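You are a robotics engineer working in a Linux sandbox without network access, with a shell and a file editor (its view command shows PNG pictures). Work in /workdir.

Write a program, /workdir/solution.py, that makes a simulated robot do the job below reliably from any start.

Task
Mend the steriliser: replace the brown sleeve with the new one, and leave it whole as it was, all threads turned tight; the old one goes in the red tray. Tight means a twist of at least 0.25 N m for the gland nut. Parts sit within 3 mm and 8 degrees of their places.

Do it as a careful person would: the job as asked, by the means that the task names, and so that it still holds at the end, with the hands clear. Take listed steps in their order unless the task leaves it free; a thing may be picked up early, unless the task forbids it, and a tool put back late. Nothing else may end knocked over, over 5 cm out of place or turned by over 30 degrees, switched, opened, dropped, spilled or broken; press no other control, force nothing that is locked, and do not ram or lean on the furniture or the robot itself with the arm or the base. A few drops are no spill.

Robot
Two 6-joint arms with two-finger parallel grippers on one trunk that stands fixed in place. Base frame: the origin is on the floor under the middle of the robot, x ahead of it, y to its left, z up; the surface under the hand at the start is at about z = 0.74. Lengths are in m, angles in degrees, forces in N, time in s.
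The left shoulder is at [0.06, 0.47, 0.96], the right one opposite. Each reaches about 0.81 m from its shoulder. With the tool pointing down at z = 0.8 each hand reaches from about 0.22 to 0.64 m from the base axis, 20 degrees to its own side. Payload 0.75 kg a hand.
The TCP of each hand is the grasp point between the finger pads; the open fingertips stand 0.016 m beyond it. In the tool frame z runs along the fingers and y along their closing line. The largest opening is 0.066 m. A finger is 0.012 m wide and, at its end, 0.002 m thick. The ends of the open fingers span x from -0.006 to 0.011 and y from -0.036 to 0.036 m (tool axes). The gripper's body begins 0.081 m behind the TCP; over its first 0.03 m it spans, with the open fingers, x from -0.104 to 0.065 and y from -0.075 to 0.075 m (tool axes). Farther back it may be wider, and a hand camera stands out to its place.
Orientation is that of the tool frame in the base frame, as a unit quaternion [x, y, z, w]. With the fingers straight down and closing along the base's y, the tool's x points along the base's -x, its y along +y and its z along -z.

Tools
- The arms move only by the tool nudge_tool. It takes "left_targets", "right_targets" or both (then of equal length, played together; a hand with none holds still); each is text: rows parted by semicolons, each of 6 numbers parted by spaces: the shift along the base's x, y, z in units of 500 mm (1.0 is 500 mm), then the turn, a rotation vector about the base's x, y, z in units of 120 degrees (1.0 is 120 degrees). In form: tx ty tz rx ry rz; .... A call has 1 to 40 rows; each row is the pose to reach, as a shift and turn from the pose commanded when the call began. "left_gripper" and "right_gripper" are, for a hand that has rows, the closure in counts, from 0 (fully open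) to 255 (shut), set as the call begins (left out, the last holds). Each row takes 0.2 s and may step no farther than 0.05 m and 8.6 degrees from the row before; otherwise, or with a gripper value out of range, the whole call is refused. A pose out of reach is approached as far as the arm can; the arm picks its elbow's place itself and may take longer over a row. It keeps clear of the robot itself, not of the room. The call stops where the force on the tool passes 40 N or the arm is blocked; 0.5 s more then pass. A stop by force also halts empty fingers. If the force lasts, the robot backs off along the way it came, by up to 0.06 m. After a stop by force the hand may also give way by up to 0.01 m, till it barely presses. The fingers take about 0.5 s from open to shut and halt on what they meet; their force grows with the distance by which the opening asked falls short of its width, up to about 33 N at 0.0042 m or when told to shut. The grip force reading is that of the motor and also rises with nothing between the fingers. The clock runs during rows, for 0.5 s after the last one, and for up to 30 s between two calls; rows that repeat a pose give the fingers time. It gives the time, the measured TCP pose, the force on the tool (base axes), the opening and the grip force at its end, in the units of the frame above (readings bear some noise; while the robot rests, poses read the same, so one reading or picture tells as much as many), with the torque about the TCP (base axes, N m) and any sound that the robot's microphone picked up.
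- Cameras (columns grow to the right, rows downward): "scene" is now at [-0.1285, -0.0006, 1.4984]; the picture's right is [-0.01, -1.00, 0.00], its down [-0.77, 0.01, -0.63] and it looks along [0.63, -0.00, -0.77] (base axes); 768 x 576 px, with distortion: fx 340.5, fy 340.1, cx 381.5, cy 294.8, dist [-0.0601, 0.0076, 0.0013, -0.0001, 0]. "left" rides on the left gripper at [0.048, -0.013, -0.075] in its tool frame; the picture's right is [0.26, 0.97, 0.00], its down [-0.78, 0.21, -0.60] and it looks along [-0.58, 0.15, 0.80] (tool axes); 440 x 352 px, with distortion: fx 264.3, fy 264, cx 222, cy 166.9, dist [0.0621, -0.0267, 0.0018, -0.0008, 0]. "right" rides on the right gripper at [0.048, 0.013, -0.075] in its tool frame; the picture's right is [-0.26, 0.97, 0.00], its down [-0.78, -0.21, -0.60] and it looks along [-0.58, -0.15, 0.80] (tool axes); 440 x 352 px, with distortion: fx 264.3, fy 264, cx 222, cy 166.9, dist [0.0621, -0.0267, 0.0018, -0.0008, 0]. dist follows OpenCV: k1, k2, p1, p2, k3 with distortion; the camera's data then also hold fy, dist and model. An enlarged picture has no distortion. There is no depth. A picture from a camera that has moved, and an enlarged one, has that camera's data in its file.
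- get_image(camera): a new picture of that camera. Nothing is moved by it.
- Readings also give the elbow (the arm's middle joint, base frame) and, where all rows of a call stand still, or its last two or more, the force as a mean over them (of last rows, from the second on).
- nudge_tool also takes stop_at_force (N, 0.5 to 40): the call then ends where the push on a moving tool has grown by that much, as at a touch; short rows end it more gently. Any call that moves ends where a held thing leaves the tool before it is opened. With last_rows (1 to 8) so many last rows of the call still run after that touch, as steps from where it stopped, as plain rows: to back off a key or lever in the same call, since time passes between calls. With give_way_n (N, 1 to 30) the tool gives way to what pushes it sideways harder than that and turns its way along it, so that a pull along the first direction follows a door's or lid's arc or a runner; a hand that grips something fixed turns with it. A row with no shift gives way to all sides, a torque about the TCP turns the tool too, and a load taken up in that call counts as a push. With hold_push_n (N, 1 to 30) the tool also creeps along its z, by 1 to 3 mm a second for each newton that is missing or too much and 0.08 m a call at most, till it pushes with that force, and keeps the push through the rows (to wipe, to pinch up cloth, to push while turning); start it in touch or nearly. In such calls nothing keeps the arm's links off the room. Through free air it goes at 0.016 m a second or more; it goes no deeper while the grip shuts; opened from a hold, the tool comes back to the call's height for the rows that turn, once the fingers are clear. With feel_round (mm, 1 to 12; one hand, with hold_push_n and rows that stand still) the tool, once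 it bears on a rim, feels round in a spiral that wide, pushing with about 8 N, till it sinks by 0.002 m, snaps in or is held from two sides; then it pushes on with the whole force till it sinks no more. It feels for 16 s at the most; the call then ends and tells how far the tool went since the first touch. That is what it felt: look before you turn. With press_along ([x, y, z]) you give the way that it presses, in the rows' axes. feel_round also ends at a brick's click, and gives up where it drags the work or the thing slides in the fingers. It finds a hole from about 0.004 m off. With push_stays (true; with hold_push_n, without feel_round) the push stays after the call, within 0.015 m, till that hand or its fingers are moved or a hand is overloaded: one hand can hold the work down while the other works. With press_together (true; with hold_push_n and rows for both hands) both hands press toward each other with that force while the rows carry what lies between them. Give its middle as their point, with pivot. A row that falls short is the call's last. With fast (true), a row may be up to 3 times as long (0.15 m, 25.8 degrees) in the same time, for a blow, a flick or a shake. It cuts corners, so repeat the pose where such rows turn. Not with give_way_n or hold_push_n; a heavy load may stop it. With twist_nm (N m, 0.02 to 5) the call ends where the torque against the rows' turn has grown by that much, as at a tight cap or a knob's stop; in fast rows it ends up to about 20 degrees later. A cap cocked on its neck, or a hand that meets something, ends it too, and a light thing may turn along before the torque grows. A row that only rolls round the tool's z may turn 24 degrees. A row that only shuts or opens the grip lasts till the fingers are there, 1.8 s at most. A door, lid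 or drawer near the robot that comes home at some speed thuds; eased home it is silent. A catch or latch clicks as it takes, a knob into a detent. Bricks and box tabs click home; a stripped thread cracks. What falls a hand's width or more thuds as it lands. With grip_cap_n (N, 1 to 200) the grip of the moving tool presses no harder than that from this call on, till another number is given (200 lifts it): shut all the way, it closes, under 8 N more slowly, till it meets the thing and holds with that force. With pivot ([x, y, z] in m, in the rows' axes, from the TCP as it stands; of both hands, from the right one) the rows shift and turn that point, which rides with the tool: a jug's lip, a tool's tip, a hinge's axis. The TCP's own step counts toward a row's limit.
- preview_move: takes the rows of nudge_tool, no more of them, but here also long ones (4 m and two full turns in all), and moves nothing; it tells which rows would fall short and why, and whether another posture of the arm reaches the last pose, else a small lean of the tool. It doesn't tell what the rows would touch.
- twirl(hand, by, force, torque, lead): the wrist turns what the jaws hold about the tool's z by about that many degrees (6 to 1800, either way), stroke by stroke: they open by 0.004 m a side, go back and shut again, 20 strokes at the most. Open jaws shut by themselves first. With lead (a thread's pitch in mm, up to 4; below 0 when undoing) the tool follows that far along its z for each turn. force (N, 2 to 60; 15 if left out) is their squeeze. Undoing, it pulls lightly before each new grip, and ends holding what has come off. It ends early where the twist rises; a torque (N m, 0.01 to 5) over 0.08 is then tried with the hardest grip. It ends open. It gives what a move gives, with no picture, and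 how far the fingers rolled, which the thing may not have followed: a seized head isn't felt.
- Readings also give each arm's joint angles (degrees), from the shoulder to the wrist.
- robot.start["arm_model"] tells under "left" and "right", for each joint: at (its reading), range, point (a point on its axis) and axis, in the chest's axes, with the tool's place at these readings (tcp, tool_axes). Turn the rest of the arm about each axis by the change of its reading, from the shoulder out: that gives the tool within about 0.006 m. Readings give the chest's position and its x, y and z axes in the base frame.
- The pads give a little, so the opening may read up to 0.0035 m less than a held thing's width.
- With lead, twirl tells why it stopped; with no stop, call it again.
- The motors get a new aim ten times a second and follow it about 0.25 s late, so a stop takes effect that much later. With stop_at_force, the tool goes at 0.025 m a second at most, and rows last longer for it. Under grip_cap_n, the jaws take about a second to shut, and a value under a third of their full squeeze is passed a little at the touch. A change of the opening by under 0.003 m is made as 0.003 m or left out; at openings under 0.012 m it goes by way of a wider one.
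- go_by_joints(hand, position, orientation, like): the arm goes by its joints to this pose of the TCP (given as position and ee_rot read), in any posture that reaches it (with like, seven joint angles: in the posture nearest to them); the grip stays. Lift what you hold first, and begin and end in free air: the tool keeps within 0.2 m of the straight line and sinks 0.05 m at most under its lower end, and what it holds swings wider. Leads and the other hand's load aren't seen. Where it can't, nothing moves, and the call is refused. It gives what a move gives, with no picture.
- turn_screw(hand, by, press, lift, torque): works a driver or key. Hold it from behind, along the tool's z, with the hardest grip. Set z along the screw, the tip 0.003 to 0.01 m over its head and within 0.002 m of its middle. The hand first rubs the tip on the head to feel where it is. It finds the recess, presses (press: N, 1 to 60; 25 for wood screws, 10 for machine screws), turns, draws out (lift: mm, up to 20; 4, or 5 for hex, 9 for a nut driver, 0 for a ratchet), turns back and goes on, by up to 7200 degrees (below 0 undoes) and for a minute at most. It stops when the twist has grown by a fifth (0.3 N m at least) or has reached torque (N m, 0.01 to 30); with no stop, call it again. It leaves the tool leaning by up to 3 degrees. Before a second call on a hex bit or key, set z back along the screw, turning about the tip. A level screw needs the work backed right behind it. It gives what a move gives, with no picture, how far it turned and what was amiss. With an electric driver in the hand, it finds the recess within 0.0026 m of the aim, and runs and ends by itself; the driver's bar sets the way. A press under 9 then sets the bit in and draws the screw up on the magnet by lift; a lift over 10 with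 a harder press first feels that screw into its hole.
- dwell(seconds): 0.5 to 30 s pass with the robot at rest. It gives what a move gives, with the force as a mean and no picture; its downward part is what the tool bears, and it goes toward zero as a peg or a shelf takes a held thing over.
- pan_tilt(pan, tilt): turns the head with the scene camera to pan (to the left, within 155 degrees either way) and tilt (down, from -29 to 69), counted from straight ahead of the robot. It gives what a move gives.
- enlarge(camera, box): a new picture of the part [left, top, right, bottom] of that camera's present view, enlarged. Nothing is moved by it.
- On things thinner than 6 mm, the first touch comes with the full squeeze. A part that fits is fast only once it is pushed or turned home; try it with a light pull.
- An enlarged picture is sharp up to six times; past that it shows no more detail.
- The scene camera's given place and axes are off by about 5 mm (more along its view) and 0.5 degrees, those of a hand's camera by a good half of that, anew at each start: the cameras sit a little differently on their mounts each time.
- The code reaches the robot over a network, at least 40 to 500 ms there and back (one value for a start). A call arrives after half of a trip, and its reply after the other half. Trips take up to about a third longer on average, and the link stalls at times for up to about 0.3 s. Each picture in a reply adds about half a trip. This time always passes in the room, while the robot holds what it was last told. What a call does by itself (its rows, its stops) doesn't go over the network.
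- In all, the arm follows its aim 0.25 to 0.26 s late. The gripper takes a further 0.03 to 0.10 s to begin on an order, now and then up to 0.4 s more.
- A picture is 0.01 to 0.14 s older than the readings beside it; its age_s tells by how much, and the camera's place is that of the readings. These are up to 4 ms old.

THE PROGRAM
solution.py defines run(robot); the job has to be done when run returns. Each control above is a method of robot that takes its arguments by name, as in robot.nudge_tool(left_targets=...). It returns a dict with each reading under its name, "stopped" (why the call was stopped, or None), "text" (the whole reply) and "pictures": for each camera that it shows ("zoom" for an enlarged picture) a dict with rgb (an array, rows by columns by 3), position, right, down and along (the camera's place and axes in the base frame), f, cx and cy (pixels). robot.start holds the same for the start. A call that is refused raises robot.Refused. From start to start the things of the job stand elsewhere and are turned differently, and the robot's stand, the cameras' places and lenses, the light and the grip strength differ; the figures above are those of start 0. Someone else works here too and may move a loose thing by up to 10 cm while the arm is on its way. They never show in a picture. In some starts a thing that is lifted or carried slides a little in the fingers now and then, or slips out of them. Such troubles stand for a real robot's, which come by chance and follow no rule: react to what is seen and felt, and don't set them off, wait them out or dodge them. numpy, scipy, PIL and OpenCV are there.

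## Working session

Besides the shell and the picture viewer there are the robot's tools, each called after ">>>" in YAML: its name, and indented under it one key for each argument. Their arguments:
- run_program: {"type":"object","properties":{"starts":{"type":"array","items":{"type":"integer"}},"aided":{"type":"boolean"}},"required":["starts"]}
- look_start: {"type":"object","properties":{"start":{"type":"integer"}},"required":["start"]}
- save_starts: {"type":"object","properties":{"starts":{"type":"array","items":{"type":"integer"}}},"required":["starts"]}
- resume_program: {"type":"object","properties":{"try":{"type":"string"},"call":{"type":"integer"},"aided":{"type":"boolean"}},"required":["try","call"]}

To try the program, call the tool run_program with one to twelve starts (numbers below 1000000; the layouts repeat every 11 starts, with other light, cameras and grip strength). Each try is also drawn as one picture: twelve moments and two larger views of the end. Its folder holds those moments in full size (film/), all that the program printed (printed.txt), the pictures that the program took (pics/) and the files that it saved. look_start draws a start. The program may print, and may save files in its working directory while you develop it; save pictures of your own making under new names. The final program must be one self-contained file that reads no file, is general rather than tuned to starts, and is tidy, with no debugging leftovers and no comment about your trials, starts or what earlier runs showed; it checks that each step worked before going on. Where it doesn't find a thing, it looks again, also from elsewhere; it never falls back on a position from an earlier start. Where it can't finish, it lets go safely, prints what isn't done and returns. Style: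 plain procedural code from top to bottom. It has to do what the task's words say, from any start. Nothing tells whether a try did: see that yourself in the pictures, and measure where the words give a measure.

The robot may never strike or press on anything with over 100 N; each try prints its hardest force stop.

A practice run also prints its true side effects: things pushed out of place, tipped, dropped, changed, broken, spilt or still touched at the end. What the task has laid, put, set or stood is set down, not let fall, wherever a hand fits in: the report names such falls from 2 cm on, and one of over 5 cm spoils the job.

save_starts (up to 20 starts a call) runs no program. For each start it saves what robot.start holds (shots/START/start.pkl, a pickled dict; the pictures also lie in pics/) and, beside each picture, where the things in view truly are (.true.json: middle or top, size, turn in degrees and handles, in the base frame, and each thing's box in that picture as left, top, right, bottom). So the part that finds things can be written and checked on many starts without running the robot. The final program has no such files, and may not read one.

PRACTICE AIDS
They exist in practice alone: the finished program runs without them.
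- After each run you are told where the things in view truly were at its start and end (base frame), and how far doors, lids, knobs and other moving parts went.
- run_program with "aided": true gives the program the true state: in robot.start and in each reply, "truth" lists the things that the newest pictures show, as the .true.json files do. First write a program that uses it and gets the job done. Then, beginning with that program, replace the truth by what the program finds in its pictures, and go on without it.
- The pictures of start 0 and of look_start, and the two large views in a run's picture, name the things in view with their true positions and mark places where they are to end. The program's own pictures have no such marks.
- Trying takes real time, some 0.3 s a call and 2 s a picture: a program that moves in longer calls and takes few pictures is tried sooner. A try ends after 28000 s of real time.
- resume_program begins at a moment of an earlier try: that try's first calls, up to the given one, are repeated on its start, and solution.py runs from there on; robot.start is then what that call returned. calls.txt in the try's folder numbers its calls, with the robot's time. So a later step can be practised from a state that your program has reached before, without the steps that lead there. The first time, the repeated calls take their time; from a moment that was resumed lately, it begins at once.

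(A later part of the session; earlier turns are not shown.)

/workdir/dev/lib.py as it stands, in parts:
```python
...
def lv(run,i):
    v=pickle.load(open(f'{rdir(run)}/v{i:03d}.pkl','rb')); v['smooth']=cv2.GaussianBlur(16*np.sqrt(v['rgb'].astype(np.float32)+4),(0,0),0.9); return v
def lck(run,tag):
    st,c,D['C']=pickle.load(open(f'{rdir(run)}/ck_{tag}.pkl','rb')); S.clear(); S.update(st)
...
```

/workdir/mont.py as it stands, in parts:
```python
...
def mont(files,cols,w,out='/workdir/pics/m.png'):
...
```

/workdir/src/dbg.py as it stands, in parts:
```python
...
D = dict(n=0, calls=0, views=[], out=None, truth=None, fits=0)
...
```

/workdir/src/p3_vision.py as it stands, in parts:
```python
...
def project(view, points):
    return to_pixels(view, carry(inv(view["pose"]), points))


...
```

```bash
cd /workdir; cat src/p4_motion.py src/p5_survey.py src/dbg.py build.py dev/h.py dev/lib.py dev/m20.py
```

```text
# -------------------------------------------------------------------- motion
# The joints stick until their aim leads them by some slack. The program keeps
# count of each arm's aim and learns the slack from where the arm comes to rest.

def act(control, **arguments):
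    reply = getattr(S["robot"], control)(**arguments)
    take_reading(reply)
    acted(control, arguments, reply)  #dbg
    return reply


def opening(hand):
    return S["reading"][hand + "_opening"]


def force(hand):
    return S["board"][:3, :3] @ np.array(S["reading"][hand + "_ft_force"])


def row_text(steps):
    return ";".join(" ".join("%.6f" % v for v in np.r_[s[:3] / 0.5, np.degrees(s[3:]) / 120]) for s in steps)


def anchor(hand, q=None):
    """Go by the joints to posture q, or stay; the aim is known again afterwards."""
    arm = S[hand]
    arm["aim"] = (joints(hand) if q is None else q) + arm["sag"]
    T = chain(hand, arm["aim"])[0]
    return act("go_by_joints", hand=hand, position=T[:3, 3].tolist(),
               orientation=Rotation.from_matrix(T[:3, :3]).as_quat().tolist(),
               like=np.insert(np.degrees(arm["aim"]), 2, 0).tolist())


def send(hand, aims, **options):
    """Play joint aims as rows."""
    arm = S[hand]
    aims = [arm["aim"]] + list(aims)
    dense = [chain(hand, aims[0])[0]]
    for a, b in zip(aims, aims[1:]):
        g = gap(dense[-1], chain(hand, b)[0])
        if np.array_equal(a[:5], b[:5]):
            n = int(np.degrees(abs(b[5] - a[5])) / 23) + 1
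        else:
            n = int(max(norm(g[:3]) / 0.045, np.degrees(norm(g[3:])) / 8)) + 1
        dense += [chain(hand, a + (b - a) * (i + 1) / n)[0] for i in range(n)]
    arm["aim"] = aims[-1]
    while len(dense) > 1:
        count = 1
        while count < min(40, len(dense) - 1) and norm(gap(dense[0], dense[count + 1])[3:]) < 2.75:
            count += 1
        steps = [gap(dense[0], T) for T in dense[1:count + 1]]
        reply = act("nudge_tool", **{hand + "_targets": row_text(steps)}, **options)
        if reply["stopped"] or "out of reach" in reply["text"]:
            anchor(hand)
            break
        dense = dense[count:]
    return reply


def follow(hand, path, free=True, relax=True, **options):
    """Follow joint postures, leading each joint by its slack; the sag is learnt in free air."""
    arm = S[hand]
    slack, sag = arm["slack"], arm["sag"]
    lead, aims = np.clip(arm["aim"] - sag - path[0], -slack, slack), []
    for before, q in zip(path, path[1:]):
        lead = np.clip(lead + (q - before) * slack / np.radians(0.05), -slack, slack)
        if not aims:
            aims.append(path[0] + sag + lead)
        aims.append(q + sag + lead)
    if np.abs(path[-1] - path[-2]).max() > np.radians(2):
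        aims.insert(-1, aims[-1] - 0.3 * (path[-1] - path[-2]))
    ease = np.array([0, 0.7, 0, 0, 0, 0]) * lead
    reply = send(hand, aims + [aims[-1]] + [aims[-1] - ease] * relax, **options)
    if free and not reply["stopped"]:
        far = np.abs(path[-1] - path[0]).max() > np.radians(10)
        miss = np.clip(path[-1] - joints(hand), -0.025, 0.025)
        arm["sag"] = sag + miss * (0.9 if far else 0.5)
        if not far and abs(lead[1]) == slack[1]:
            slack[1] = np.clip(slack[1] + 0.4 * miss[1] * np.sign(lead[1]), np.radians(0.5), np.radians(1.6))
    return reply


def straight_path(hand, start, target, step):
    """Postures that take the tool from posture start straight to target, or None."""
    here = true_pose(hand, start)
    g = gap(here, target)
    n = int(max(norm(g[:3]) / step, np.degrees(norm(g[3:])) / (step * 200))) + 1
    path = [start]
    for i in range(n):
        path.append(solve(hand, between(here, target, (i + 1) / n), path[-1]))
        if path[-1] is None:
            return None
    return path


def glide(hand, target, step=0.02, **options):
    """Move the tool along a straight line, by step metres a row."""
    path = straight_path(hand, joints(hand), target, step)
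    if path is None:
        raise Trouble("the %s arm cannot reach a pose that it needs" % hand)
    return follow(hand, path, **options)


def settle(hand, target, point=(0, 0, 0), within=0.0007, tries=4):
    """Correct what is left, till the given point of the tool is in its place."""
    for _ in range(tries):
        here = tool(hand)
        miss = carry(target, point) - carry(here, point)
        say("settle", hand, miss * 1000, gap(here, target)[3:] * 57.3, np.degrees(S[hand]["sag"]), np.degrees(S[hand]["slack"][1]))  #dbg
        if norm(miss * (1, 1, 0.5)) < within and norm(gap(here, target)[3:]) < np.radians(0.8):
            break
        glide(hand, target)


def joint_path(hand, start, end):
    g = gap(true_pose(hand, start), true_pose(hand, end))
    n = int(max(norm(g[:3]) / 0.03, np.degrees(np.abs(end - start).max()) / 6)) + 1
    return [start + (end - start) * i / n for i in range(n + 1)]


def fingers(hand, width, squeeze=200):
    """Open the fingers to this width; a width of 0 shuts them with that squeeze."""
    counts = int(np.clip(255 * (1 - width / 0.066), 0, 255))
    rows = row_text([np.zeros(6)] * (7 if width == 0 else 3))
    return act("nudge_tool", **{hand + "_targets": rows, hand + "_gripper": counts}, grip_cap_n=squeeze)


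def roll(hand, angle, **options):
    """Turn the last joint alone to this angle."""
    aim = S[hand]["aim"].copy()
    aim[5] = np.radians(angle)
    return send(hand, [aim], **options)


# ----------------------------------------- finding the work, calibrating the arms

def fixtures():
    return placed(at_rest())


def rest_posture(hand):
    side = 1 if hand == "left" else -1
    return posture(hand, S["board"] @ pose((0.27, 0.44 * side, 1.10), pointing(0, 20)))


def find_board():
    """Find the steriliser by its blue nut beside the red tray, and set the board frame."""
    S["things"] = {"board": (None, np.eye(4)), "chamber": ("board", np.eye(4))}
    for name in ("old sleeve", "nut", "lamp", "cover"):
        S["things"][name] = ("chamber", pose(UP * SEATS[name]))
    for pan, down in ((0, 48), (25, 48), (-25, 48), (0, 62), (0, 34)):
        act("pan_tilt", pan=pan, tilt=down)
        view, found = picture("scene"), []
        for red, _ in blobs(view, "red")[:2]:
            tray = at_height(view, red, 0.012)
            for blue, _ in blobs(view, "blue")[:8]:
                nut = at_height(view, blue, 0.145)
                nut = (nut + 0.014 * unit((nut - view["pose"][:3, 3]) * (1, 1, 0))) * (1, 1, 0)
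                if abs(norm((tray - nut)[:2]) - norm(TRAY_OFFSET)) > 0.11:
                    continue
                for yaw in (heading(tray - nut) - heading(TRAY_OFFSET), 0.0):
                    guess = pose(nut, rot(UP * np.radians(yaw)))
                    note("tray", "board", pose(carry(inv(guess), tray) * (1, 1, 0)))
                    T, share = fit(fixtures(), [view], guess, near(guess, (0.01, 0.01, 0.002), (0.2, 0.2, 3)),
                                   (0.02, 0.012, 0.008, 0.005))
                    found.append((share, T, frame("tray")))
        if found and max(f[0] for f in found) > 0.4:
            _, T, tray = max(found, key=lambda f: f[0])
            note("tray", "board", tray)
            level = pose(T[:3, 3], rot(UP * rotvec(T)))
            S["head"] = inv(view["pose"]) @ level @ inv(T) @ view["pose"]
            S["board"] = inv(level) @ S["board"]
            return
    raise Trouble("the steriliser was not found")


def aim_head():
    """Turn the head to the board and learn the scene camera's true pose."""
    middle = carry(inv(S["board"]), (0, 0, 0.12)) - S["lens", "scene"]["read"][:3, 3]
    act("pan_tilt", pan=heading(middle), tilt=float(np.degrees(np.arctan2(-middle[2], norm(middle[:2])))))
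    picture("scene")
    views = [close_up("scene", [(-0.2, -0.26, 0), (-0.2, 0.26, 0), (0.12, 0, 0.19)]),
             close_up("scene", [(-0.1, 0.2, 0), (-0.06, -0.07, 0), (0, 0, 0.19)])]
    for reaches in ((0.012, 0.008, 0.004, 0.002), (0.002, 0.001)):
        T, share = fit(fixtures(), views, np.eye(4), near(np.eye(4), 0.01, 0.7), reaches)
        for view in views + [S["lens", "scene"]]:
            view["pose"] = inv(T) @ view["pose"]
        S["head"] = inv(S["board"] @ views[0]["read"]) @ views[0]["pose"]
        find_tray(views[0])
    say("head", share, frame("tray")[:3, 3] * 1000)  #dbg
    if share < 0.4:
        raise Trouble("the work board could not be measured")


def find_tray(view):
    for red, _ in blobs(view, "red")[:1]:
        middle, old = at_height(view, red, 0.012) * (1, 1, 0), frame("tray")
        guess = old if norm(middle - old[:3, 3]) < 0.015 else pose(middle, old[:3, :3])
        T, share = fit([(SHAPES["tray"], np.eye(4))], [view], guess, near(guess, (0.02, 0.02, 1e-4), (0.01, 0.01, 15)),
                       (0.015, 0.008, 0.004, 0.002), placed(at_rest(["tray"])))
        if share > 0.4:
            note("tray", "board", T)
            return True
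    return False


def search_turn(view, span):
    """Turn a hand camera's pose till the board's edges best meet the picture's."""
    points, _, normals, _ = visible_edges(view, fixtures(), np.eye(4), [])
    every = max(len(points) // 300, 1)
    local, normals = carry(inv(view["pose"]), points[::every]), normals[::every]
    maps = edge_maps(view, 1.8)
    fine = np.radians(np.arange(-span, span + 0.1, 0.6))
    best = (-np.inf, None)
    for roll in np.radians(np.arange(-span, span + 0.1, 1.5)):
        turns = Rotation.from_rotvec([(a, b, roll) for a in fine for b in fine]).as_matrix()
        scores = edge_scores(view, maps, to_pixels(view, local @ turns), normals[None]).sum(1)
        best = max(best, (scores.max(), turns[scores.argmax()]), key=lambda b: b[0])
    view["pose"] = view["pose"] @ pose(R=best[1])


def camera_pose(hand, view, x):
    """Where the arm's errors x put the camera of this view."""
    bare = inv(chain(hand, view["joints"])[0]) @ view["read"]
    return small(x[12:]) @ S["board"] @ chain(hand, view["joints"] + x[:6])[0] @ bare @ small(x[6:12])


def sight(hand, view, span):
    """Learn from a hand camera's picture where the hand truly was."""
    arm = S[hand]
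    view["pose"] = told_pose = camera_pose(hand, view, np.r_[arm["offsets"], arm["mount"], arm["stand"]])
    if span:
        search_turn(view, span)
    eye = view["pose"][:3, 3]
    T, view["share"] = fit(fixtures(), [view], np.eye(4), lambda P: (carry(inv(P), eye) - eye) / 0.008,
                           (0.012, 0.008, 0.005, 0.003, 0.002) if span else (0.005, 0.003, 0.002))
    view["pose"] = inv(T) @ view["pose"]
    say("sight", hand, view["id"], view["share"], gap(told_pose, view["pose"]) * ([1000] * 3 + [57.3] * 3))  #dbg


def calibrate(hand, views):
    """Fit the joints' zero errors, the camera's seat and the arm's stand to the sightings."""
    arm = S[hand]
    mark = np.array([0, 0, 0.1])
    spread = np.r_[np.radians([3, 2, 2, 5, 3, 2]), [0.003] * 3, np.radians([0.3] * 3),
                   [0.008, 0.008, 0.008], np.radians([0.15, 0.15, 0.5])]

    def residuals(x):
        errors = [camera_pose(hand, view, x) @ inv(view["pose"]) for view in views]
        return np.concatenate([x / spread] + [np.r_[(carry(E, mark) - mark) / 0.0007, rotvec(E) / np.radians(0.2)]
                                              for E in errors])

    result = least_squares(residuals, np.r_[arm["offsets"], arm["mount"], arm["stand"]], loss="soft_l1",
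                           f_scale=2, x_scale=0.01)
    arm["offsets"], arm["mount"], arm["stand"] = np.split(result.x, 3)
    say("cal", hand, np.degrees(arm["offsets"]), arm["mount"] * ([1000] * 3 + [57.3] * 3), arm["stand"] * ([1000] * 3 + [57.3] * 3), "miss", np.linalg.norm(result.fun[18:].reshape(-1, 6), axis=1))  #dbg
    return np.linalg.norm(result.fun[18:].reshape(-1, 6), axis=1)


def survey(hand):
    """Look at the board from several postures to calibrate the arm."""
    side = 1 if hand == "left" else -1
    yaw, views = reach_heading(hand, (0, 0, 0)), []
    for back, height, turn, pitch, roll in (
            (0.21, 0.32, 0, 10, 0), (0.22, 0.28, -30 * side, 25, 0), (0.16, 0.27, 0, 25, 0),
            (0.20, 0.28, 35 * side, 25, 0), (0.13, 0.27, 0, 0, 0), (0.09, 0.27, 0, 15, 70), (0.09, 0.27, 0, 15, -70),
            (0.08, 0.28, 0, 45, -160)):
        way = rot(UP * np.radians(yaw + turn))[:, 0]
        for extra in np.arange(0, 0.2, 0.02):
            place = UP * height - back * way - extra * rot(UP * np.radians(yaw))[:, 0]
            q = posture(hand, pose(place, pointing(yaw + turn, pitch + 100 * extra, roll)))
            if q is not None and q[2] > np.radians(30) and q[4] > np.radians(20):
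                follow(hand, joint_path(hand, joints(hand), q))
                known = [view for view in views if view["share"] > 0.45]
                views.append(picture(hand))
                sight(hand, views[-1], 4.5 if known else 9)
                if views[-1]["share"] > 0.45:
                    calibrate(hand, known + views[-1:])
                break
    follow(hand, joint_path(hand, joints(hand), rest_posture(hand)))
    for view in views:
        sight(hand, view, 0)
    known = [view for view in views if view["share"] > 0.45]
    if len(known) < 4 or np.median(calibrate(hand, known)) > 4:
        raise Trouble("the %s arm could not be calibrated" % hand)


def get_ready(robot):
    S.clear()
    S.update(robot=robot, things={}, head=np.eye(4), board=pose((0, 0, -BOARD_HEIGHT)))
    read_arm_models(robot.start)
    for hand in HANDS:
        anchor(hand)
        follow(hand, joint_path(hand, joints(hand), rest_posture(hand)))
    find_board()
    aim_head()
    for hand in HANDS:
        survey(hand)


# ---- development hooks
import pickle, base64, zlib
np.set_printoptions(suppress=True, precision=2, linewidth=200)
D = dict(n=0, calls=0, views=[], out=None, truth=None, fits=0)
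def say(*a):
    if D['out'] is None: D['out'] = open('out.txt', 'w')
    print(*[round(x, 4) if isinstance(x, float) else x for x in a], file=D['out'], flush=True)
def told(reply):
    D['calls'] += 1
    if reply.get('truth'): D['truth'] = reply['truth']
def acted(control, args, r):
    told(r)
    h = args.get('hand') or ('left' if 'left_targets' in args else 'right' if 'right_targets' in args else None)
    ex = [l[:330] for l in r['text'].split('\n') if l and not l.startswith(('left_', 'right_', 'chest', 'head pan', 'time:', 'left joints', 'right joints', 'truth'))]
    o = {k: v for k, v in args.items() if not k.endswith('_targets') and k not in ('hand', 'position', 'orientation', 'like')}
    if h: say('  #%d t%.0f %s %s' % (D['calls'], r['time'], control[:6], h[0]), o or '', 'p', (tool(h)[:3, 3] * 1000).round(1), 'F', r[h + '_ft_force'], 'Tz', r[h + '_torque'][2], 'o', r[h + '_opening'], r[h + '_grip_force'], *ex)
    else: say('  #%d t%.0f %s' % (D['calls'], r['time'], control), o, *ex)
def keep(view):
    view['id'] = D['calls']; view['truth'] = D['truth']
    pickle.dump({k: v for k, v in view.items() if k != 'smooth'}, open('v%03d.pkl' % view['id'], 'wb'))
def overlay(things, view, T, blockers, k=2):
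    im = cv2.resize(view['rgb'][..., ::-1], None, fx=k, fy=k, interpolation=cv2.INTER_CUBIC)
    for u in visible_edges(view, things, T, list(blockers))[1]:
        cv2.circle(im, tuple(np.round((u * k + (k - 1) / 2) * 8).astype(int)), 9, (0, 255, 0), -1, cv2.LINE_AA, 3)
    return im
def drawn(things, views, T, blockers, share):
    D['last'] = (things, views, T, blockers)
    if D.get('draw', True):
        for v in views:
            D['fits'] += 1
            cv2.imwrite('f%03d_%03d.jpg' % (v['id'], D['fits']), overlay(things, v, T, blockers), [1, 85])
def truth(*names):
    for t in D['truth'] or []:
        if t['name'] in names or not names and not any(w in t['name'] for w in ('box', 'sample', 'leaflet', 'board', 'scrap', 'tray')):
            say('      TRUE', t['name'], (np.array(t['centre']) - D.get('C', 0)) * 1000, t['size'], 'yaw', t['yaw'], 'tilt', t['tilt'], t['foot_top_z'])
def checkpoint(tag):
    st = {k: ({a: b for a, b in v.items() if a != 'smooth'} if isinstance(k, tuple) else v) for k, v in S.items() if k != 'robot'}; st['reading'] = {k: v for k, v in S['reading'].items() if k not in ('pictures', 'truth', 'arm_model')}
    pickle.dump((st, D['calls'], D.get('C', 0)), open('ck_%s.pkl' % tag, 'wb')); say('CHECKPOINT', tag, D['calls'])
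def restore(robot, blob):
    st, D['calls'], D['C'] = pickle.loads(zlib.decompress(base64.b64decode(blob)))
    S.clear(); S.update(st); S.update(robot=robot); take_reading(robot.start if 'left_position' in robot.start else st['reading'])
    for k in S:
        if isinstance(k, tuple) and k[0] == 'lens': S[k]['rgb'] = np.zeros(S[k]['rgb'], np.uint8)
def true_origin(robot):
    for t in robot.start.get('truth') or []:
        if t['name'] == 'lamp chamber': D['C'] = np.r_[t['centre'][:2], 0.75]
import sys,glob,pickle,zlib,base64,re
# build.py [main.py [checkpoint.pkl]] | build.py final
parts=''.join(open(f).read() for f in sorted(glob.glob('/workdir/src/p[0-9]*.py')))
if sys.argv[1]=='final':
    out=''.join(l for l in parts.splitlines(True) if '#dbg' not in l)
else:
    out=parts+open('/workdir/src/dbg.py').read()
    if len(sys.argv)>2:
        st,calls,C=pickle.load(open(sys.argv[2],'rb'))
        for k in st:
            if isinstance(k,tuple) and k[0]=='lens' and hasattr(st[k]['rgb'],'shape'): st[k]['rgb']=st[k]['rgb'].shape
        out+='\nBLOB=%r\n'%base64.b64encode(zlib.compress(pickle.dumps((st,calls,C)))).decode(); print('resume at call',calls)
    out+='\n'+open(sys.argv[1]).read()
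open('/workdir/solution.py','w').write(out); compile(out,'s','exec')
def goto(h,T):
    follow(h,joint_path(h,joints(h),posture(h,T)))
def tc(name):
    return [np.array(t['centre'])-D['C'] for t in D['truth'] if t['name']==name][0]
def shift(h,d,**o):
    return glide(h,pose(d)@tool(h),step=0.005,free=False,relax=False,**o)
import glob,sys
exec(''.join(open(f).read() for f in sorted(glob.glob('/workdir/src/p[0-9]*.py')))+open('/workdir/src/dbg.py').read())
sys.path.insert(0,'/workdir')
from mont import mont
D['out']=sys.stdout; D['draw']=False
def keep(view): view['id']=0
def rdir(run): return sorted(glob.glob(f'/workdir/runs/{run}*'))[-1]
def lv(run,i):
    v=pickle.load(open(f'{rdir(run)}/v{i:03d}.pkl','rb')); v['smooth']=cv2.GaussianBlur(16*np.sqrt(v['rgb'].astype(np.float32)+4),(0,0),0.9); return v
def lck(run,tag):
    st,c,D['C']=pickle.load(open(f'{rdir(run)}/ck_{tag}.pkl','rb')); S.clear(); S.update(st)
def lstart(s):
    st=pickle.load(open(f'/workdir/shots/{s}/start.pkl','rb')); S.clear(); S.update(reading=st,whole=True,head=np.eye(4),board=pose((0,0,-BOARD_HEIGHT))); read_arm_models(st); return st
def run(robot):
    true_origin(robot); D['draw']=False
    get_ready(robot)
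    close_up('scene',[(-.25,-.35,0),(-.25,.35,0),(.2,0,.15)])
    close_up('scene',[(-.22,-.1,0),(-.22,.33,0),(.2,0,.15)]); truth()
    checkpoint('ready')
```

```bash
cd /workdir; for r in 027_start11 027_start12 027_start13; do echo == $r; grep -E "^(head|cal|sight)" runs/$r/out.txt | cut -c1-250 | awk '/^cal/{last[$2]=$0; next} {print} END{for(k in last) print last[k]}' | grep -v "^sight" ; done; for r in runs/027_*; do echo $r; grep -E "^head" $r/out.txt; for h in left right; do grep -E "^cal $h" $r/out.txt | tail -1 | sed 's/.*miss//' ; done; done
```

```text
== 027_start11
head 0.7232 [ -30.21 -194.05   -0.09]
cal left [-1.84 -0.55 -0.33  6.41  1.41  0.53] [ 0.74 -3.66  7.64 -0.   -0.53 -0.38] [  1.1    4.53 -10.83  -0.32   0.1   -0.1 ] miss [0.74 1.74 1.99 1.66 0.89 1.21 0.82 1.03]
cal right [ 1.46  0.46 -0.33 -4.08 -1.07  0.33] [-1.66 -1.45 -1.88 -0.16 -0.39 -0.24] [-6.79  0.02 -9.2  -0.02 -0.29 -0.15] miss [1.62 1.53 0.53 1.46 0.86 2.19 1.05 0.63]
== 027_start12
head 0.751 [ -30.84 -193.53   -0.05]
cal left [ 0.63  0.14  0.   -2.71 -0.54  1.21] [ 1.64  0.6  -1.53  0.01  0.04 -0.02] [-1.28  2.3   2.56  0.04 -0.2  -0.04] miss [1.08 1.13 1.16 0.94 0.81 0.81 1.58 0.54]
cal right [-0.66 -0.27  0.74  2.86 -2.27  0.3 ] [ 0.44 -0.6  -1.98 -0.11 -0.02 -0.01] [-1.39  1.76  5.91 -0.01 -0.13 -0.11] miss [0.64 1.49 1.13 2.33 0.63 2.42 1.1  1.44]
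== 027_start13
head 0.6949 [ -30.87 -195.7    -0.01]
cal left [ 0.05 -0.3   0.78  0.66 -2.56 -0.02] [-0.41 -2.07 -3.44  0.07  0.11  0.09] [-6.76  4.53 -0.85 -0.01 -0.18  0.02] miss [1.34 2.97 3.54 2.4  1.68 0.59 0.43 1.58]
cal right [ 0.22  0.4  -0.58 -1.01  1.83  4.55] [-1.61 -0.57  1.95  0.07 -0.09  0.04] [ 1.35  1.34 -4.71  0.1  -0.03  0.03] miss [1.69 0.74 0.97 2.   1.38 2.98 1.34 0.84]
runs/027_start11
head 0.7232 [ -30.21 -194.05   -0.09]
 [0.74 1.74 1.99 1.66 0.89 1.21 0.82 1.03]
 [1.62 1.53 0.53 1.46 0.86 2.19 1.05 0.63]
runs/027_start12
head 0.751 [ -30.84 -193.53   -0.05]
 [1.08 1.13 1.16 0.94 0.81 0.81 1.58 0.54]
 [0.64 1.49 1.13 2.33 0.63 2.42 1.1  1.44]
runs/027_start13
head 0.6949 [ -30.87 -195.7    -0.01]
 [1.34 2.97 3.54 2.4  1.68 0.59 0.43 1.58]
 [1.69 0.74 0.97 2.   1.38 2.98 1.34 0.84]
runs/027_start14
head 0.713 [ -30.45 -197.7    -0.04]
 [1.51 3.49 3.02 2.45 0.58 2.4  1.95 2.13]
 [2.17 0.89 1.52 3.14 0.51 5.   1.33 1.25]
runs/027_start15
head 0.7369 [ -30.61 -193.16    0.07]
 [0.43 2.44 1.14 0.78 0.81 0.7  1.55 0.55]
 [0.52 1.62 0.99 1.91 0.82 1.35 1.06 1.31]
runs/027_start16
head 0.718 [ -30.33 -195.7     0.05]
 [0.7  1.58 1.31 2.44 0.37 0.74 0.95 1.23]
 [1.63 1.35 0.84 1.48 1.04 1.93 1.25 1.07]
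runs/027_start17
head 0.8022 [ -30.22 -195.4     0.03]
 [1.63 3.22 2.74 1.81 0.65 1.31 0.92 1.2 ]
 [1.7  0.98 0.82 1.7  0.83 2.57 0.48 0.7 ]
runs/027_start18
head 0.7349 [ -30.86 -195.73   -0.06]
 [2.52 3.13 4.23 2.65 2.23 1.11 0.82 1.72]
 [2.22 0.77 0.52 1.99 1.08 1.45 0.78 0.82]
runs/027_start19
head 0.8002 [ -30.19 -194.84    0.01]
 [0.93 0.89 1.19 1.25 1.33 0.94 0.77 1.07]
 [0.68 0.66 0.37 0.66 0.92 1.69 0.88 0.96]
runs/027_start20
head 0.7493 [ -30.74 -195.65    0.08]
 [1.39 1.96 0.57 1.61 0.4  1.3  0.77 1.34]
 [1.23 1.01 1.97 1.83 1.14 1.62 0.79 1.25]
runs/027_start21
head 0.7526 [ -30.29 -193.17    0.04]
 [1.17 2.29 2.11 1.63 0.69 1.02 1.42 0.92]
 [0.95 2.19 0.5  1.5  0.6  1.38 0.88 1.24]
```

```bash
cd /workdir; cat vm.py mont.py last.sh pics.sh; ls runs/027_start12; cat runs/027_start12/out.txt | cut -c1-200 | tail -40
```

```text
import sys,pickle,glob,cv2,numpy as np
from mont import mont
run=sorted(glob.glob(f'/workdir/runs/{sys.argv[1]}*'))[-1]; ims=[]
for i in sys.argv[4:]:
    v=pickle.load(open(f'{run}/v{int(i):03d}.pkl','rb')); im=(255*(v['rgb'][...,::-1]/255.)**.8).astype(np.uint8)
    if v['camera']!='scene': im=im[::-1,::-1].copy()
    cv2.putText(im,i,(5,25),0,.8,(0,255,255),2); ims.append(im)
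mont(ims,int(sys.argv[2]),int(sys.argv[3]))
import sys,cv2,numpy as np
def mont(files,cols,w,out='/workdir/pics/m.png'):
    ims=[]
    for f in files:
        im=cv2.imread(f) if isinstance(f,str) else f
        h=int(w*0.78); s=min(w/im.shape[1],h/im.shape[0]); im=cv2.resize(im,None,fx=s,fy=s,interpolation=cv2.INTER_AREA if s<1 else cv2.INTER_CUBIC)
        c=np.zeros((h,w,3),np.uint8); c[:min(h,im.shape[0]),:min(w,im.shape[1])]=im[:h,:w]
        if isinstance(f,str): cv2.putText(c,f.split('/')[-1][:-4],(3,14),0,0.5,(0,255,255),1)
        ims.append(c)
    while len(ims)%cols: ims.append(ims[0]*0)
    cv2.imwrite(out,np.vstack([np.hstack(ims[i:i+cols]) for i in range(0,len(ims),cols)]))
if __name__=='__main__': mont(sys.argv[3:],int(sys.argv[1]),int(sys.argv[2]))
r=$(ls -d /workdir/runs/* | tail -1); [ -n "$2" ] && r=$(ls -d /workdir/runs/$2* | tail -1); date; echo $r; cat $r/out.txt | cut -c1-${1:-230}; tail -12 $r/printed.txt
r=$(ls -d /workdir/runs/* | tail -1); cd /workdir; python3 vm.py $(basename $r) ${1:-3} ${2:-500} $(ls $r/v*.pkl | sed 's/.*v\([0-9]*\).pkl/\1/')
calls.txt
ck_ready.pkl
film
film.png
out.txt
pics
printed.txt
solution.py
v006.pkl
v008.pkl
v009.pkl
v010.pkl
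v012.pkl
v014.pkl
v016.pkl
v018.pkl
v020.pkl
v022.pkl
v024.pkl
v026.pkl
v029.pkl
v031.pkl
v033.pkl
v035.pkl
v037.pkl
v039.pkl
v041.pkl
v043.pkl
v046.pkl
v047.pkl
cal left [ 0.63  0.14  0.   -2.71 -0.54  1.21] [ 1.64  0.6  -1.53  0.01  0.04 -0.02] [-1.28  2.3   2.56  0.04 -0.2  -0.04] miss [1.08 1.13 1.16 0.94 0.81 0.81 1.58 0.54]
  #28 t66 nudge_ r  p [-102.3 -180.5  309.1] F [-1.3, -4.0, -3.3] Tz -0.01 o 0.066 0.1
sight right 29 0.8692 [-4.45  4.86  4.6   3.03  1.39 -0.84]
cal right [-0.25 -0.41 -0.39  2.58 -1.15  0.72] [ 0.15 -0.08 -0.01 -0.01 -0.    0.02] [-1.1   0.42 -0.27  0.   -0.   -0.06] miss [0.06]
  #30 t70 nudge_ r  p [   3.2 -219.9  275.2] F [-0.2, 0.7, 0.1] Tz 0.0 o 0.066 0.1
sight right 31 0.8962 [ 1.01 -3.33  0.15  0.21  0.13 -0.39]
cal right [-0.67  0.24 -0.15  2.92 -1.91  0.27] [ 1.06  0.1  -1.37 -0.11 -0.04 -0.03] [-2.83 -1.58  4.85 -0.02 -0.03 -0.09] miss [0.82 0.59]
  #32 t74 nudge_ r  p [ -78.6 -139.8  270.7] F [1.0, 3.6, 1.1] Tz 0.01 o 0.066 0.0
sight right 33 0.8955 [-0.83 -0.4   0.24 -0.08 -0.13 -0.01]
cal right [-0.69  0.23  0.1   2.91 -2.1   0.16] [ 0.4   0.86 -1.61 -0.15 -0.05 -0.04] [-3.77 -1.27  5.52 -0.02 -0.03 -0.14] miss [0.7  0.67 0.56]
  #34 t78 nudge_ r  p [-181.3  -84.3  280.6] F [0.0, -2.2, -1.4] Tz -0.03 o 0.066 0.0
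sight right 35 0.8396 [ 0.16  0.42 -2.73  0.21 -0.33  0.05]
cal right [-0.74 -0.04  0.44  2.93 -2.19  0.21] [ 1.44 -0.58 -1.73 -0.18  0.03  0.01] [-1.54 -0.25  5.8  -0.04 -0.12 -0.08] miss [0.63 0.84 1.25 1.75]
  #36 t82 nudge_ r  p [ -72.5 -130.6  270.2] F [-2.1, -4.2, -2.1] Tz 0.02 o 0.066 0.1
sight right 37 0.9039 [-0.18  1.25  0.92 -0.14 -0.07 -0.08]
cal right [-0.7  -0.27  0.69  2.93 -2.2   0.28] [ 1.55 -0.28 -2.56 -0.17  0.   -0.  ] [-0.36  0.98  4.73 -0.05 -0.14 -0.06] miss [0.64 0.83 1.11 1.85 0.71]
  #38 t87 nudge_ r  p [-43.2 -78.5 270.3] F [0.8, 1.4, 0.6] Tz -0.02 o 0.066 0.1
sight right 39 0.8071 [-1.51  1.04 -1.54 -0.08  0.01 -0.12]
cal right [-0.67 -0.08  0.49  2.9  -2.12  0.27] [ 0.81 -1.13 -2.74 -0.26  0.    0.  ] [-0.89  1.41  5.53 -0.04 -0.1  -0.09] miss [0.55 0.97 1.58 1.87 0.97 1.73]
  #40 t94 nudge_ r  p [-45.5 -79.5 264.8] F [-1.7, -3.6, -3.1] Tz 0.05 o 0.066 0.2
sight right 41 0.8648 [-1.3   1.17  1.34 -0.13 -0.18 -0.24]
cal right [-0.72 -0.23  0.65  2.88 -2.17  0.23] [ 0.5  -0.72 -2.5  -0.17  0.    0.  ] [-1.34  2.16  5.37 -0.03 -0.13 -0.12] miss [0.54 1.28 1.32 2.07 0.59 2.19 1.42]
  #42 t99 nudge_ r  p [-38.1 -70.1 280.1] F [1.4, 2.2, -1.5] Tz 0.01 o 0.066 0.0
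sight right 43 0.8214 [-1.61 -1.03  0.36  0.28 -0.08 -0.05]
cal right [-0.66 -0.27  0.74  2.86 -2.27  0.3 ] [ 0.42 -0.61 -1.95 -0.11 -0.02 -0.01] [-1.37  1.73  5.98 -0.01 -0.13 -0.11] miss [0.67 1.53 1.08 2.35 0.61 2.47 1.14 1.46]
  #44 t105 nudge_ r  p [ -37.1 -457.3  368. ] F [2.6, 1.4, 2.0] Tz 0.04 o 0.066 0.0
  #45 t108 nudge_ r  p [-122.3 -556.8  355. ] F [1.4, 0.1, 1.6] Tz -0.01 o 0.066 0.1
sight right 29 0.8621 [-0.2   0.06 -0.18 -0.02 -0.04  0.07]
sight right 31 0.896 [ 1.1  -0.72  0.22  0.08  0.15  0.12]
sight right 33 0.8991 [-0.2  -0.29  0.7  -0.07 -0.03  0.01]
sight right 35 0.8493 [-0.16 -0.28 -2.31  0.11 -0.25  0.03]
sight right 37 0.8984 [ 0.07  0.65  0.27 -0.07 -0.02 -0.01]
sight right 39 0.8086 [-0.06  1.06 -1.41 -0.11 -0.   -0.07]
sight right 41 0.8635 [-0.35  0.22  0.59 -0.09 -0.01 -0.16]
sight right 43 0.8183 [-0.82 -0.77  0.34  0.15 -0.04 -0.06]
cal right [-0.66 -0.27  0.74  2.86 -2.27  0.3 ] [ 0.44 -0.6  -1.98 -0.11 -0.02 -0.01] [-1.39  1.76  5.91 -0.01 -0.13 -0.11] miss [0.64 1.49 1.13 2.33 0.63 2.42 1.1  1.44]
      TRUE new sleeve [162.  47.  44.] [0.031, 0.031, 0.146] yaw 67.0 tilt 47 [0.729, 0.86]
      TRUE gland nut [  0.   0. 150.] [0.046, 0.046, 0.026] yaw -90.0 tilt 0 [0.887, 0.913]
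      TRUE lamp cover [  0.   0. 171.] [0.042, 0.042, 0.033] yaw -90.0 tilt 0 [0.904, 0.937]
CHECKPOINT ready 47
```

```bash
cd /workdir; cat > dev/t13.py <<'E'
exec(open('/workdir/dev/lib.py').read())
ims=[]
for s in range(11,22):
    run='027_start%d'%s; lck(run,'ready'); v=lv(run,47)
    t=[t for t in v['truth'] if t['name']=='new sleeve'][0]
    c=np.array(t['centre'])-D['C']; print(s,c*1000,t.get('tilt'),t.get('yaw'),t['foot_top_z'],v['rgb'].shape,v['focal'], [k for k in t])
    u=project(v,c[None])[0].astype(int)
    im=cv2.copyMakeBorder(v['rgb'][...,::-1],200,200,200,200,0)[u[1]+100:u[1]+300,u[0]+72:u[0]+328]
    ims.append(im.copy())
mont(ims,4,400)
E
python3 dev/t13.py
```

```text
11 [-15. 150.  73.] 0 -56.0 [0.75, 0.896] (576, 768, 3) [1021.3 1021.3] ['name', 'centre', 'size', 'yaw', 'tilt', 'foot_top_z']
12 [162.  47.  44.] 47 67.0 [0.729, 0.86] (576, 768, 3) [988.7 988.7] ['name', 'centre', 'size', 'yaw', 'tilt', 'foot_top_z']
13 [102. 107.  73.] 0 131.0 [0.75, 0.896] (576, 768, 3) [1049.4 1049.4] ['name', 'centre', 'size', 'yaw', 'tilt', 'foot_top_z']
14 [-30. 113.  73.] 0 124.0 [0.75, 0.896] (576, 768, 3) [1059.1 1059.1] ['name', 'centre', 'size', 'yaw', 'tilt', 'foot_top_z']
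15 [-24. 154.  73.] 0 -66.0 [0.75, 0.896] (576, 768, 3) [1032. 1032.] ['name', 'centre', 'size', 'yaw', 'tilt', 'foot_top_z']
16 [ -1. 175.  73.] 0 47.0 [0.75, 0.896] (576, 768, 3) [1013.4 1013.4] ['name', 'centre', 'size', 'yaw', 'tilt', 'foot_top_z']
17 [ 42. 101.  73.] 0 -168.0 [0.75, 0.896] (576, 768, 3) [1096.4 1096.4] ['name', 'centre', 'size', 'yaw', 'tilt', 'foot_top_z']
18 [100. -11.  73.] 0 -94.0 [0.75, 0.896] (576, 768, 3) [1029.6 1029.6] ['name', 'centre', 'size', 'yaw', 'tilt', 'foot_top_z']
19 [ 17. 242.  73.] 0 -141.0 [0.75, 0.896] (576, 768, 3) [999.8 999.8] ['name', 'centre', 'size', 'yaw', 'tilt', 'foot_top_z']
20 [-86. -45.  73.] 0 -90.0 [0.75, 0.896] (576, 768, 3) [1009.7 1009.7] ['name', 'centre', 'size', 'yaw', 'tilt', 'foot_top_z']
21 [-97.   2.  73.] 0 97.0 [0.75, 0.896] (576, 768, 3) [1045. 1045.] ['name', 'centre', 'size', 'yaw', 'tilt', 'foot_top_z']
```

View /workdir/pics/m.png

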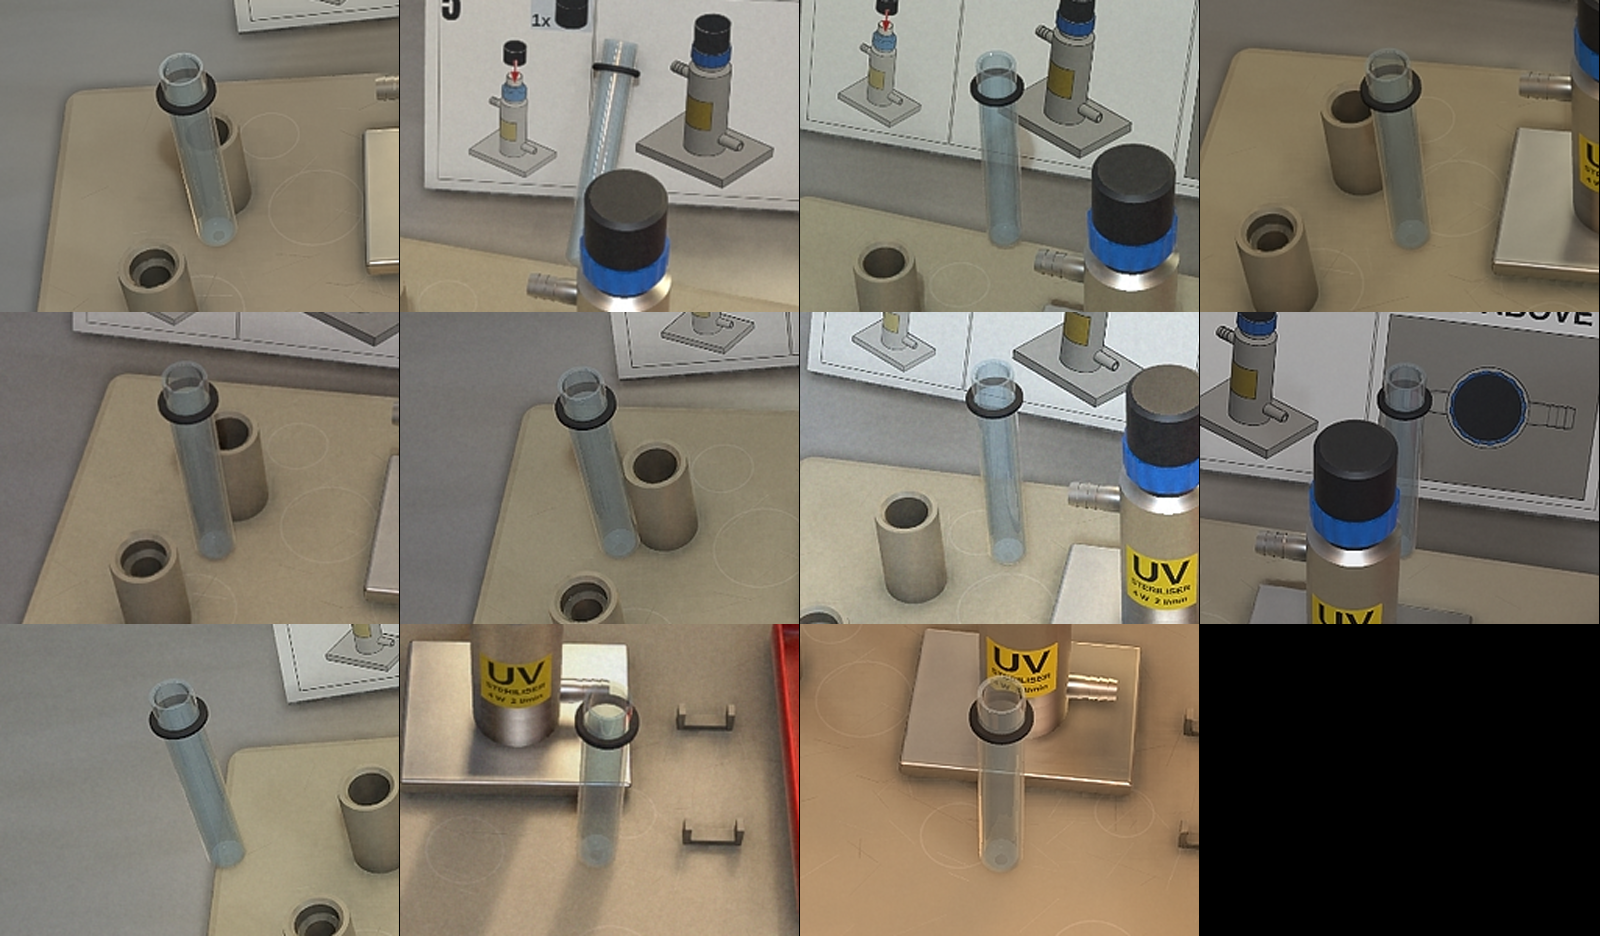

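```bash
cd /workdir; for i in 8 9 12 13 15 16 17 18 19; do echo "--- m$i"; cat dev/m$i.py; done | cut -c1-220
```

```text
--- m8
def run(robot):
    S.clear(); S.update(robot=robot, whole=True, head=np.eye(4), board=pose((0, 0, -BOARD_HEIGHT)))
    read_arm_models(robot.start); h='left'; A=S[h]; log=[]
    global acted
    acted=lambda *a:None
    p=(.46,.10,1.08)
    T=S['board']@pose(p,pointing(heading(np.array(p)-(.06,.47,0)),40)); q=posture(h,T)
    anchor(h,q)
    def note(tag): log.append((tag,S['reading']['time'],np.degrees(A['aim']-q),np.degrees(joints(h)-q),S['reading'][h+'_ft_force'],S['reading'][h+'_joint angles']))
    note('a')
    f=np.radians([.25,1.0,.45,.25,.25,.25])*np.array([1,-1,-1,1,1,1])
    for a in np.r_[np.arange(0,2.6,.15),np.arange(2.55,-2.2,-.15),np.arange(-2.1,0,.15)]:
        send(h,[q+f*a]); note('s')
    for a,n in ((5,1),(-5,1),(5,4),(6,1),(0,4)):
        send(h,[q+f*a]*n); note('j')
        for i in range(5): act('dwell',seconds=0.5); note('d')
    pickle.dump(log,open('log.pkl','wb'))
--- m9
def run(robot):
    S.clear(); S.update(robot=robot, whole=True, head=np.eye(4), board=pose((0, 0, -BOARD_HEIGHT)))
    read_arm_models(robot.start); h='left'; A=S[h]; log=[]
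    global acted
    acted=lambda *a:None
    p=(.46,.10,1.08)
    T=S['board']@pose(p,pointing(heading(np.array(p)-(.06,.47,0)),40)); q=posture(h,T)
    anchor(h,q)
    def note(tag): log.append((tag,S['reading']['time'],np.degrees(A['aim']-q),np.degrees(joints(h)-q),S['reading'][h+'_ft_force'],S['reading'][h+'_joint angles'],S[h]['read']))
    for j in (5,4,0):
        for a in np.r_[np.arange(0,2.4,.1),np.arange(2.4,-.1,-.2)]:
            send(h,[q+np.radians(a)*np.eye(6)[j]]); note(j)
    pickle.dump(log,open('log.pkl','wb'))
--- m12
def goto(h,T):
    follow(h,joint_path(h,joints(h),posture(h,T)))
def tc(name):
    return [np.array(t['centre'])-D['C'] for t in D['truth'] if t['name']==name][0]
def shift(h,d,**o):
    return glide(h,pose(d)@tool(h),step=0.005,free=False,relax=False,**o)
def run(robot):
    restore(robot,BLOB)
    h='left'; yaw=reach_heading(h,(0,0,0))
    anchor(h); close_up('right',[(0,0,.13),(0,0,.17)],.01)
    here=tool(h); c=tc('brown sleeve'); tip=carry(inv(here),c+(0,0,-.073))
    base=pose(tc('lamp chamber')*(1,1,0)-c*(1,1,0))@here
    P=raised(base,0.150-(c[2]-.073))
    glide(h,P); settle(h,P,tip,tries=2,within=.001)
    glide(h,raised(P,-0.02),step=0.003,free=False,relax=False)
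    for z in (-.06,-.10,-.122,-.128,-.134):
        glide(h,raised(P,z),step=0.006,free=False,relax=False); say('tip',carry(tool(h),tip)*1000)
        close_up('right',[(0,0,.13),(0,0,.17)],.01); truth('brown sleeve','lamp chamber')
    fingers(h,0.045); glide(h,raised(tool(h),0.06)); close_up('right',[(0,0,.13),(0,0,.17)],.01); truth('brown sleeve','lamp chamber')
    checkpoint('seated')
    fingers(h,0.066)
    n=np.array([-.126,-.022,0]); ny=reach_heading(h,n)
    N=pose(n+(0,0,.0175),pointing(ny,0))
    goto(h,raised(N,0.22)); glide(h,raised(N,0.06),step=.03); picture(h); truth('gland nut')
    N[:2,3]=tc('gland nut')[:2]
    glide(h,N,step=.01); settle(h,N,tries=2,within=.001); fingers(h,0)
    glide(h,raised(N,0.2),step=.03)
    T=pose((0,0,0.175),pointing(yaw,0)); goto(h,raised(T,.03)); glide(h,T); close_up('right',[(0,0,.13),(0,0,.2)],.01); truth('gland nut')
    nut=carry(inv(tool(h)),tc('gland nut')); say('nut in tool',nut*1000)
    checkpoint('nutover')
--- m13
def goto(h,T):
    follow(h,joint_path(h,joints(h),posture(h,T)))
def tc(name):
    return [np.array(t['centre'])-D['C'] for t in D['truth'] if t['name']==name][0]
def shift(h,d,**o):
    return glide(h,pose(d)@tool(h),step=0.005,free=False,relax=False,**o)
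def run(robot):
    restore(robot,BLOB)
    h='left'; yaw=reach_heading(h,(0,0,0))
    T=pose((0.001,0,0.175),pointing(yaw,0))
    def look():
        close_up('right',[(0,0,.13),(0,0,.18)],.01); truth('gland nut','lamp chamber')
    for z in (.165,.161,.158):
        T[2,3]=z; glide(h,T,step=.003,free=False,relax=False); look()
    roll(h,160); look()
    for i in range(6):
        r=roll(h,-160,twist_nm=0.3); say(np.degrees(joints(h)),r['left_torque']); look()
        if r['stopped']: break
        fingers(h,0.06); roll(h,160); 
        if i<2: shift(h,(0,0,-.0015))
        checkpoint('s%d'%i)
        fingers(h,0)
--- m15
def goto(h,T):
    follow(h,joint_path(h,joints(h),posture(h,T)))
def tc(name):
    return [np.array(t['centre'])-D['C'] for t in D['truth'] if t['name']==name][0]
def shift(h,d,**o):
    return glide(h,pose(d)@tool(h),step=0.005,free=False,relax=False,**o)
def run(robot):
    restore(robot,BLOB)
    h='left'; yaw=reach_heading(h,(0,0,0))
    T=pose((0.001,0,0.175),pointing(yaw,0))
    def look():
        close_up('right',[(0,0,.13),(0,0,.18)],.01); truth('gland nut','lamp chamber'); say('nut in tool',carry(inv(tool(h)),tc('gland nut'))*1000,'q',np.degrees(joints(h)), S['reading']['left_torque'])
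    roll(h,160); T[:3,:3]=T[:3,:3]@rot(UP*rotvec(inv(T)@tool(h))[2]); say(gap(tool(h),T))
    for z in (.165,.161,.159):
        T[2,3]=z; glide(h,T,step=.003,free=False,relax=False)
    look()
    for i in range(6):
        for a in (0,-160):
            r=roll(h,a,twist_nm=0.12); look()
            if r['stopped']: break
        if r['stopped']: break
        fingers(h,0.06); roll(h,160); 
        shift(h,(0,0,-.0015))
        fingers(h,0)
        checkpoint('s%d'%i)
    checkpoint('snug')
--- m16
def goto(h,T):
    follow(h,joint_path(h,joints(h),posture(h,T)))
def tc(name):
    return [np.array(t['centre'])-D['C'] for t in D['truth'] if t['name']==name][0]
def shift(h,d,**o):
    return glide(h,pose(d)@tool(h),step=0.005,free=False,relax=False,**o)
def run(robot):
    restore(robot,BLOB)
    h='left'; yaw=reach_heading(h,(0,0,0))
    def look():
        close_up('right',[(0,0,.13),(0,0,.18)],.01); 
        y={t['name']:t.get('yaw') for t in D['truth']}
        say('     nut in tool',carry(inv(tool(h)),tc('gland nut'))*1000,'q6',np.degrees(joints(h))[5].round(1),'aim',np.degrees(S[h]['aim'][5]).round(1), 'yaws',y['gland nut'],y['lamp chamber'],tc('lamp chamber')*1000,tc
    fingers(h,0.06); close_up('right',[(0,0,.13),(0,0,.18)],.01)
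    T=pose(tc('gland nut')*(1,1,0)+(0,-.002,0.1535),pointing(yaw,0)); T[:3,:3]=T[:3,:3]@rot(UP*rotvec(inv(T)@tool(h))[2])
    settle(h,T,tries=3,within=.001); fingers(h,0); look()
    roll(h,60); look()
    for a in range(55,-20,-4):
        r=roll(h,a); look()
        if r['left_torque'][2]>0.42 or r['stopped']: break
    checkpoint('tight')
--- m17
def goto(h,T):
    follow(h,joint_path(h,joints(h),posture(h,T)))
def tc(name):
    return [np.array(t['centre'])-D['C'] for t in D['truth'] if t['name']==name][0]
def shift(h,d,**o):
    return glide(h,pose(d)@tool(h),step=0.005,free=False,relax=False,**o)
def run(robot):
    restore(robot,BLOB)
    h='left'; yaw=reach_heading(h,(0,0,0)); G=pose((0,0,-0.009))
    fingers(h,0.066); glide(h,raised(tool(h),0.12),step=.03); close_up('right',[(0,0,.13),(0,0,.18)],.01); truth('gland nut','lamp chamber')
    L=np.array(LAMP_CUP+(0.140,)); ly=reach_heading(h,L)
    T=pose(L,pointing(ly,40))@G
    goto(h,raised(T,0.12)); glide(h,raised(T,0.05)); picture(h); truth('lamp tube'); fingers(h,0.05)
    T=pose(tc('lamp tube')*(1,1,0)+(0,0,.140),pointing(ly,40))@G
    glide(h,T,step=.01); settle(h,T,tries=3,within=.001); fingers(h,0); close_up('scene',[L,L-(0,0,.1)]); truth('lamp tube')
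    glide(h,raised(T,0.20),step=.015); close_up('scene',[L+(0,0,.2),L+(0,0,.03)]); truth('lamp tube')
    c=tc('lamp tube'); mid=carry(inv(tool(h)),c); tip=carry(inv(tool(h)),c-(0,0,.074))
    P=pose((0,0,.33),pointing(yaw,40))@G
    goto(h,P); close_up('right',[(0,0,.14),(0,0,.22)],.01); truth('lamp tube','gland nut')
    c=tc('lamp tube'); n=tc('gland nut'); tip=carry(inv(tool(h)),c-(0,0,.074))
    P=pose((n-c)*(1,1,0)+(0,0,.172-(c[2]-.074)))@tool(h)
    glide(h,P); settle(h,P,tip,tries=2,within=.001); close_up('right',[(0,0,.14),(0,0,.22)],.01); picture(h); truth('lamp tube','gland nut')
    checkpoint('lampover')
    for z in (-.015,-.06,-.128,-.136,-.141):
        glide(h,raised(P,z),step=0.005,free=False,relax=False); say('tip',carry(tool(h),tip)*1000)
        close_up('right',[(0,0,.14),(0,0,.2)],.01); truth('lamp tube')
    fingers(h,0.05); glide(h,raised(tool(h),0.08)); close_up('right',[(0,0,.14),(0,0,.2)],.01); truth('lamp tube')
    checkpoint('lampin')
    fingers(h,0.066)
    n=np.array([-.127,.06,0]); ny=reach_heading(h,n)
    N=pose(n+(0,0,.021),pointing(ny,0))
    goto(h,raised(N,0.24)); glide(h,raised(N,0.07),step=.03); picture(h); truth('lamp cover')
    N[:2,3]=tc('lamp cover')[:2]
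    glide(h,N,step=.01); settle(h,N,tries=2,within=.001); fingers(h,0)
    glide(h,raised(N,0.21),step=.03)
    T=pose((0.001,0.001,0.212),pointing(yaw,0)); goto(h,raised(T,.02)); glide(h,T); settle(h,T,tries=2,within=.001); close_up('right',[(0,0,.14),(0,0,.23)],.01); truth('lamp cover','gland nut')
    checkpoint('coverover')
    for z in (.195,.186,.182,.179,.176,.173,.170,.167):
        T[2,3]=z; r=glide(h,T,step=.003,free=False,relax=False); close_up('right',[(0,0,.14),(0,0,.2)],.01); truth('lamp cover')
        if 'click' in r['text'] or r['stopped']: break
    fingers(h,0.066); glide(h,raised(T,0.08)); close_up('right',[(0,0,.14),(0,0,.2)],.01); truth()
--- m18
def goto(h,T):
    follow(h,joint_path(h,joints(h),posture(h,T)))
def tc(name):
    return [np.array(t['centre'])-D['C'] for t in D['truth'] if t['name']==name][0]
def shift(h,d,**o):
    return glide(h,pose(d)@tool(h),step=0.005,free=False,relax=False,**o)
def run(robot):
    restore(robot,BLOB)
    h='left'; yaw=reach_heading(h,(0,0,0))
    T=pose((0.001,0.001,0.212),pointing(yaw,0))
    for z in (.182,.176,.171,.167,.164,.161,.158,.155,.152):
        T[2,3]=z; r=glide(h,T,step=.003,free=False,relax=False); close_up('right',[(0,0,.14),(0,0,.2)],.01); truth('lamp cover'); say(r['left_torque'])
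        if 'click' in r['text'] or r['stopped']: break
    fingers(h,0.066); glide(h,raised(tool(h),0.08)); close_up('right',[(0,0,.14),(0,0,.2)],.01); truth()
--- m19cat: dev/m19.py: No such file or directory
```

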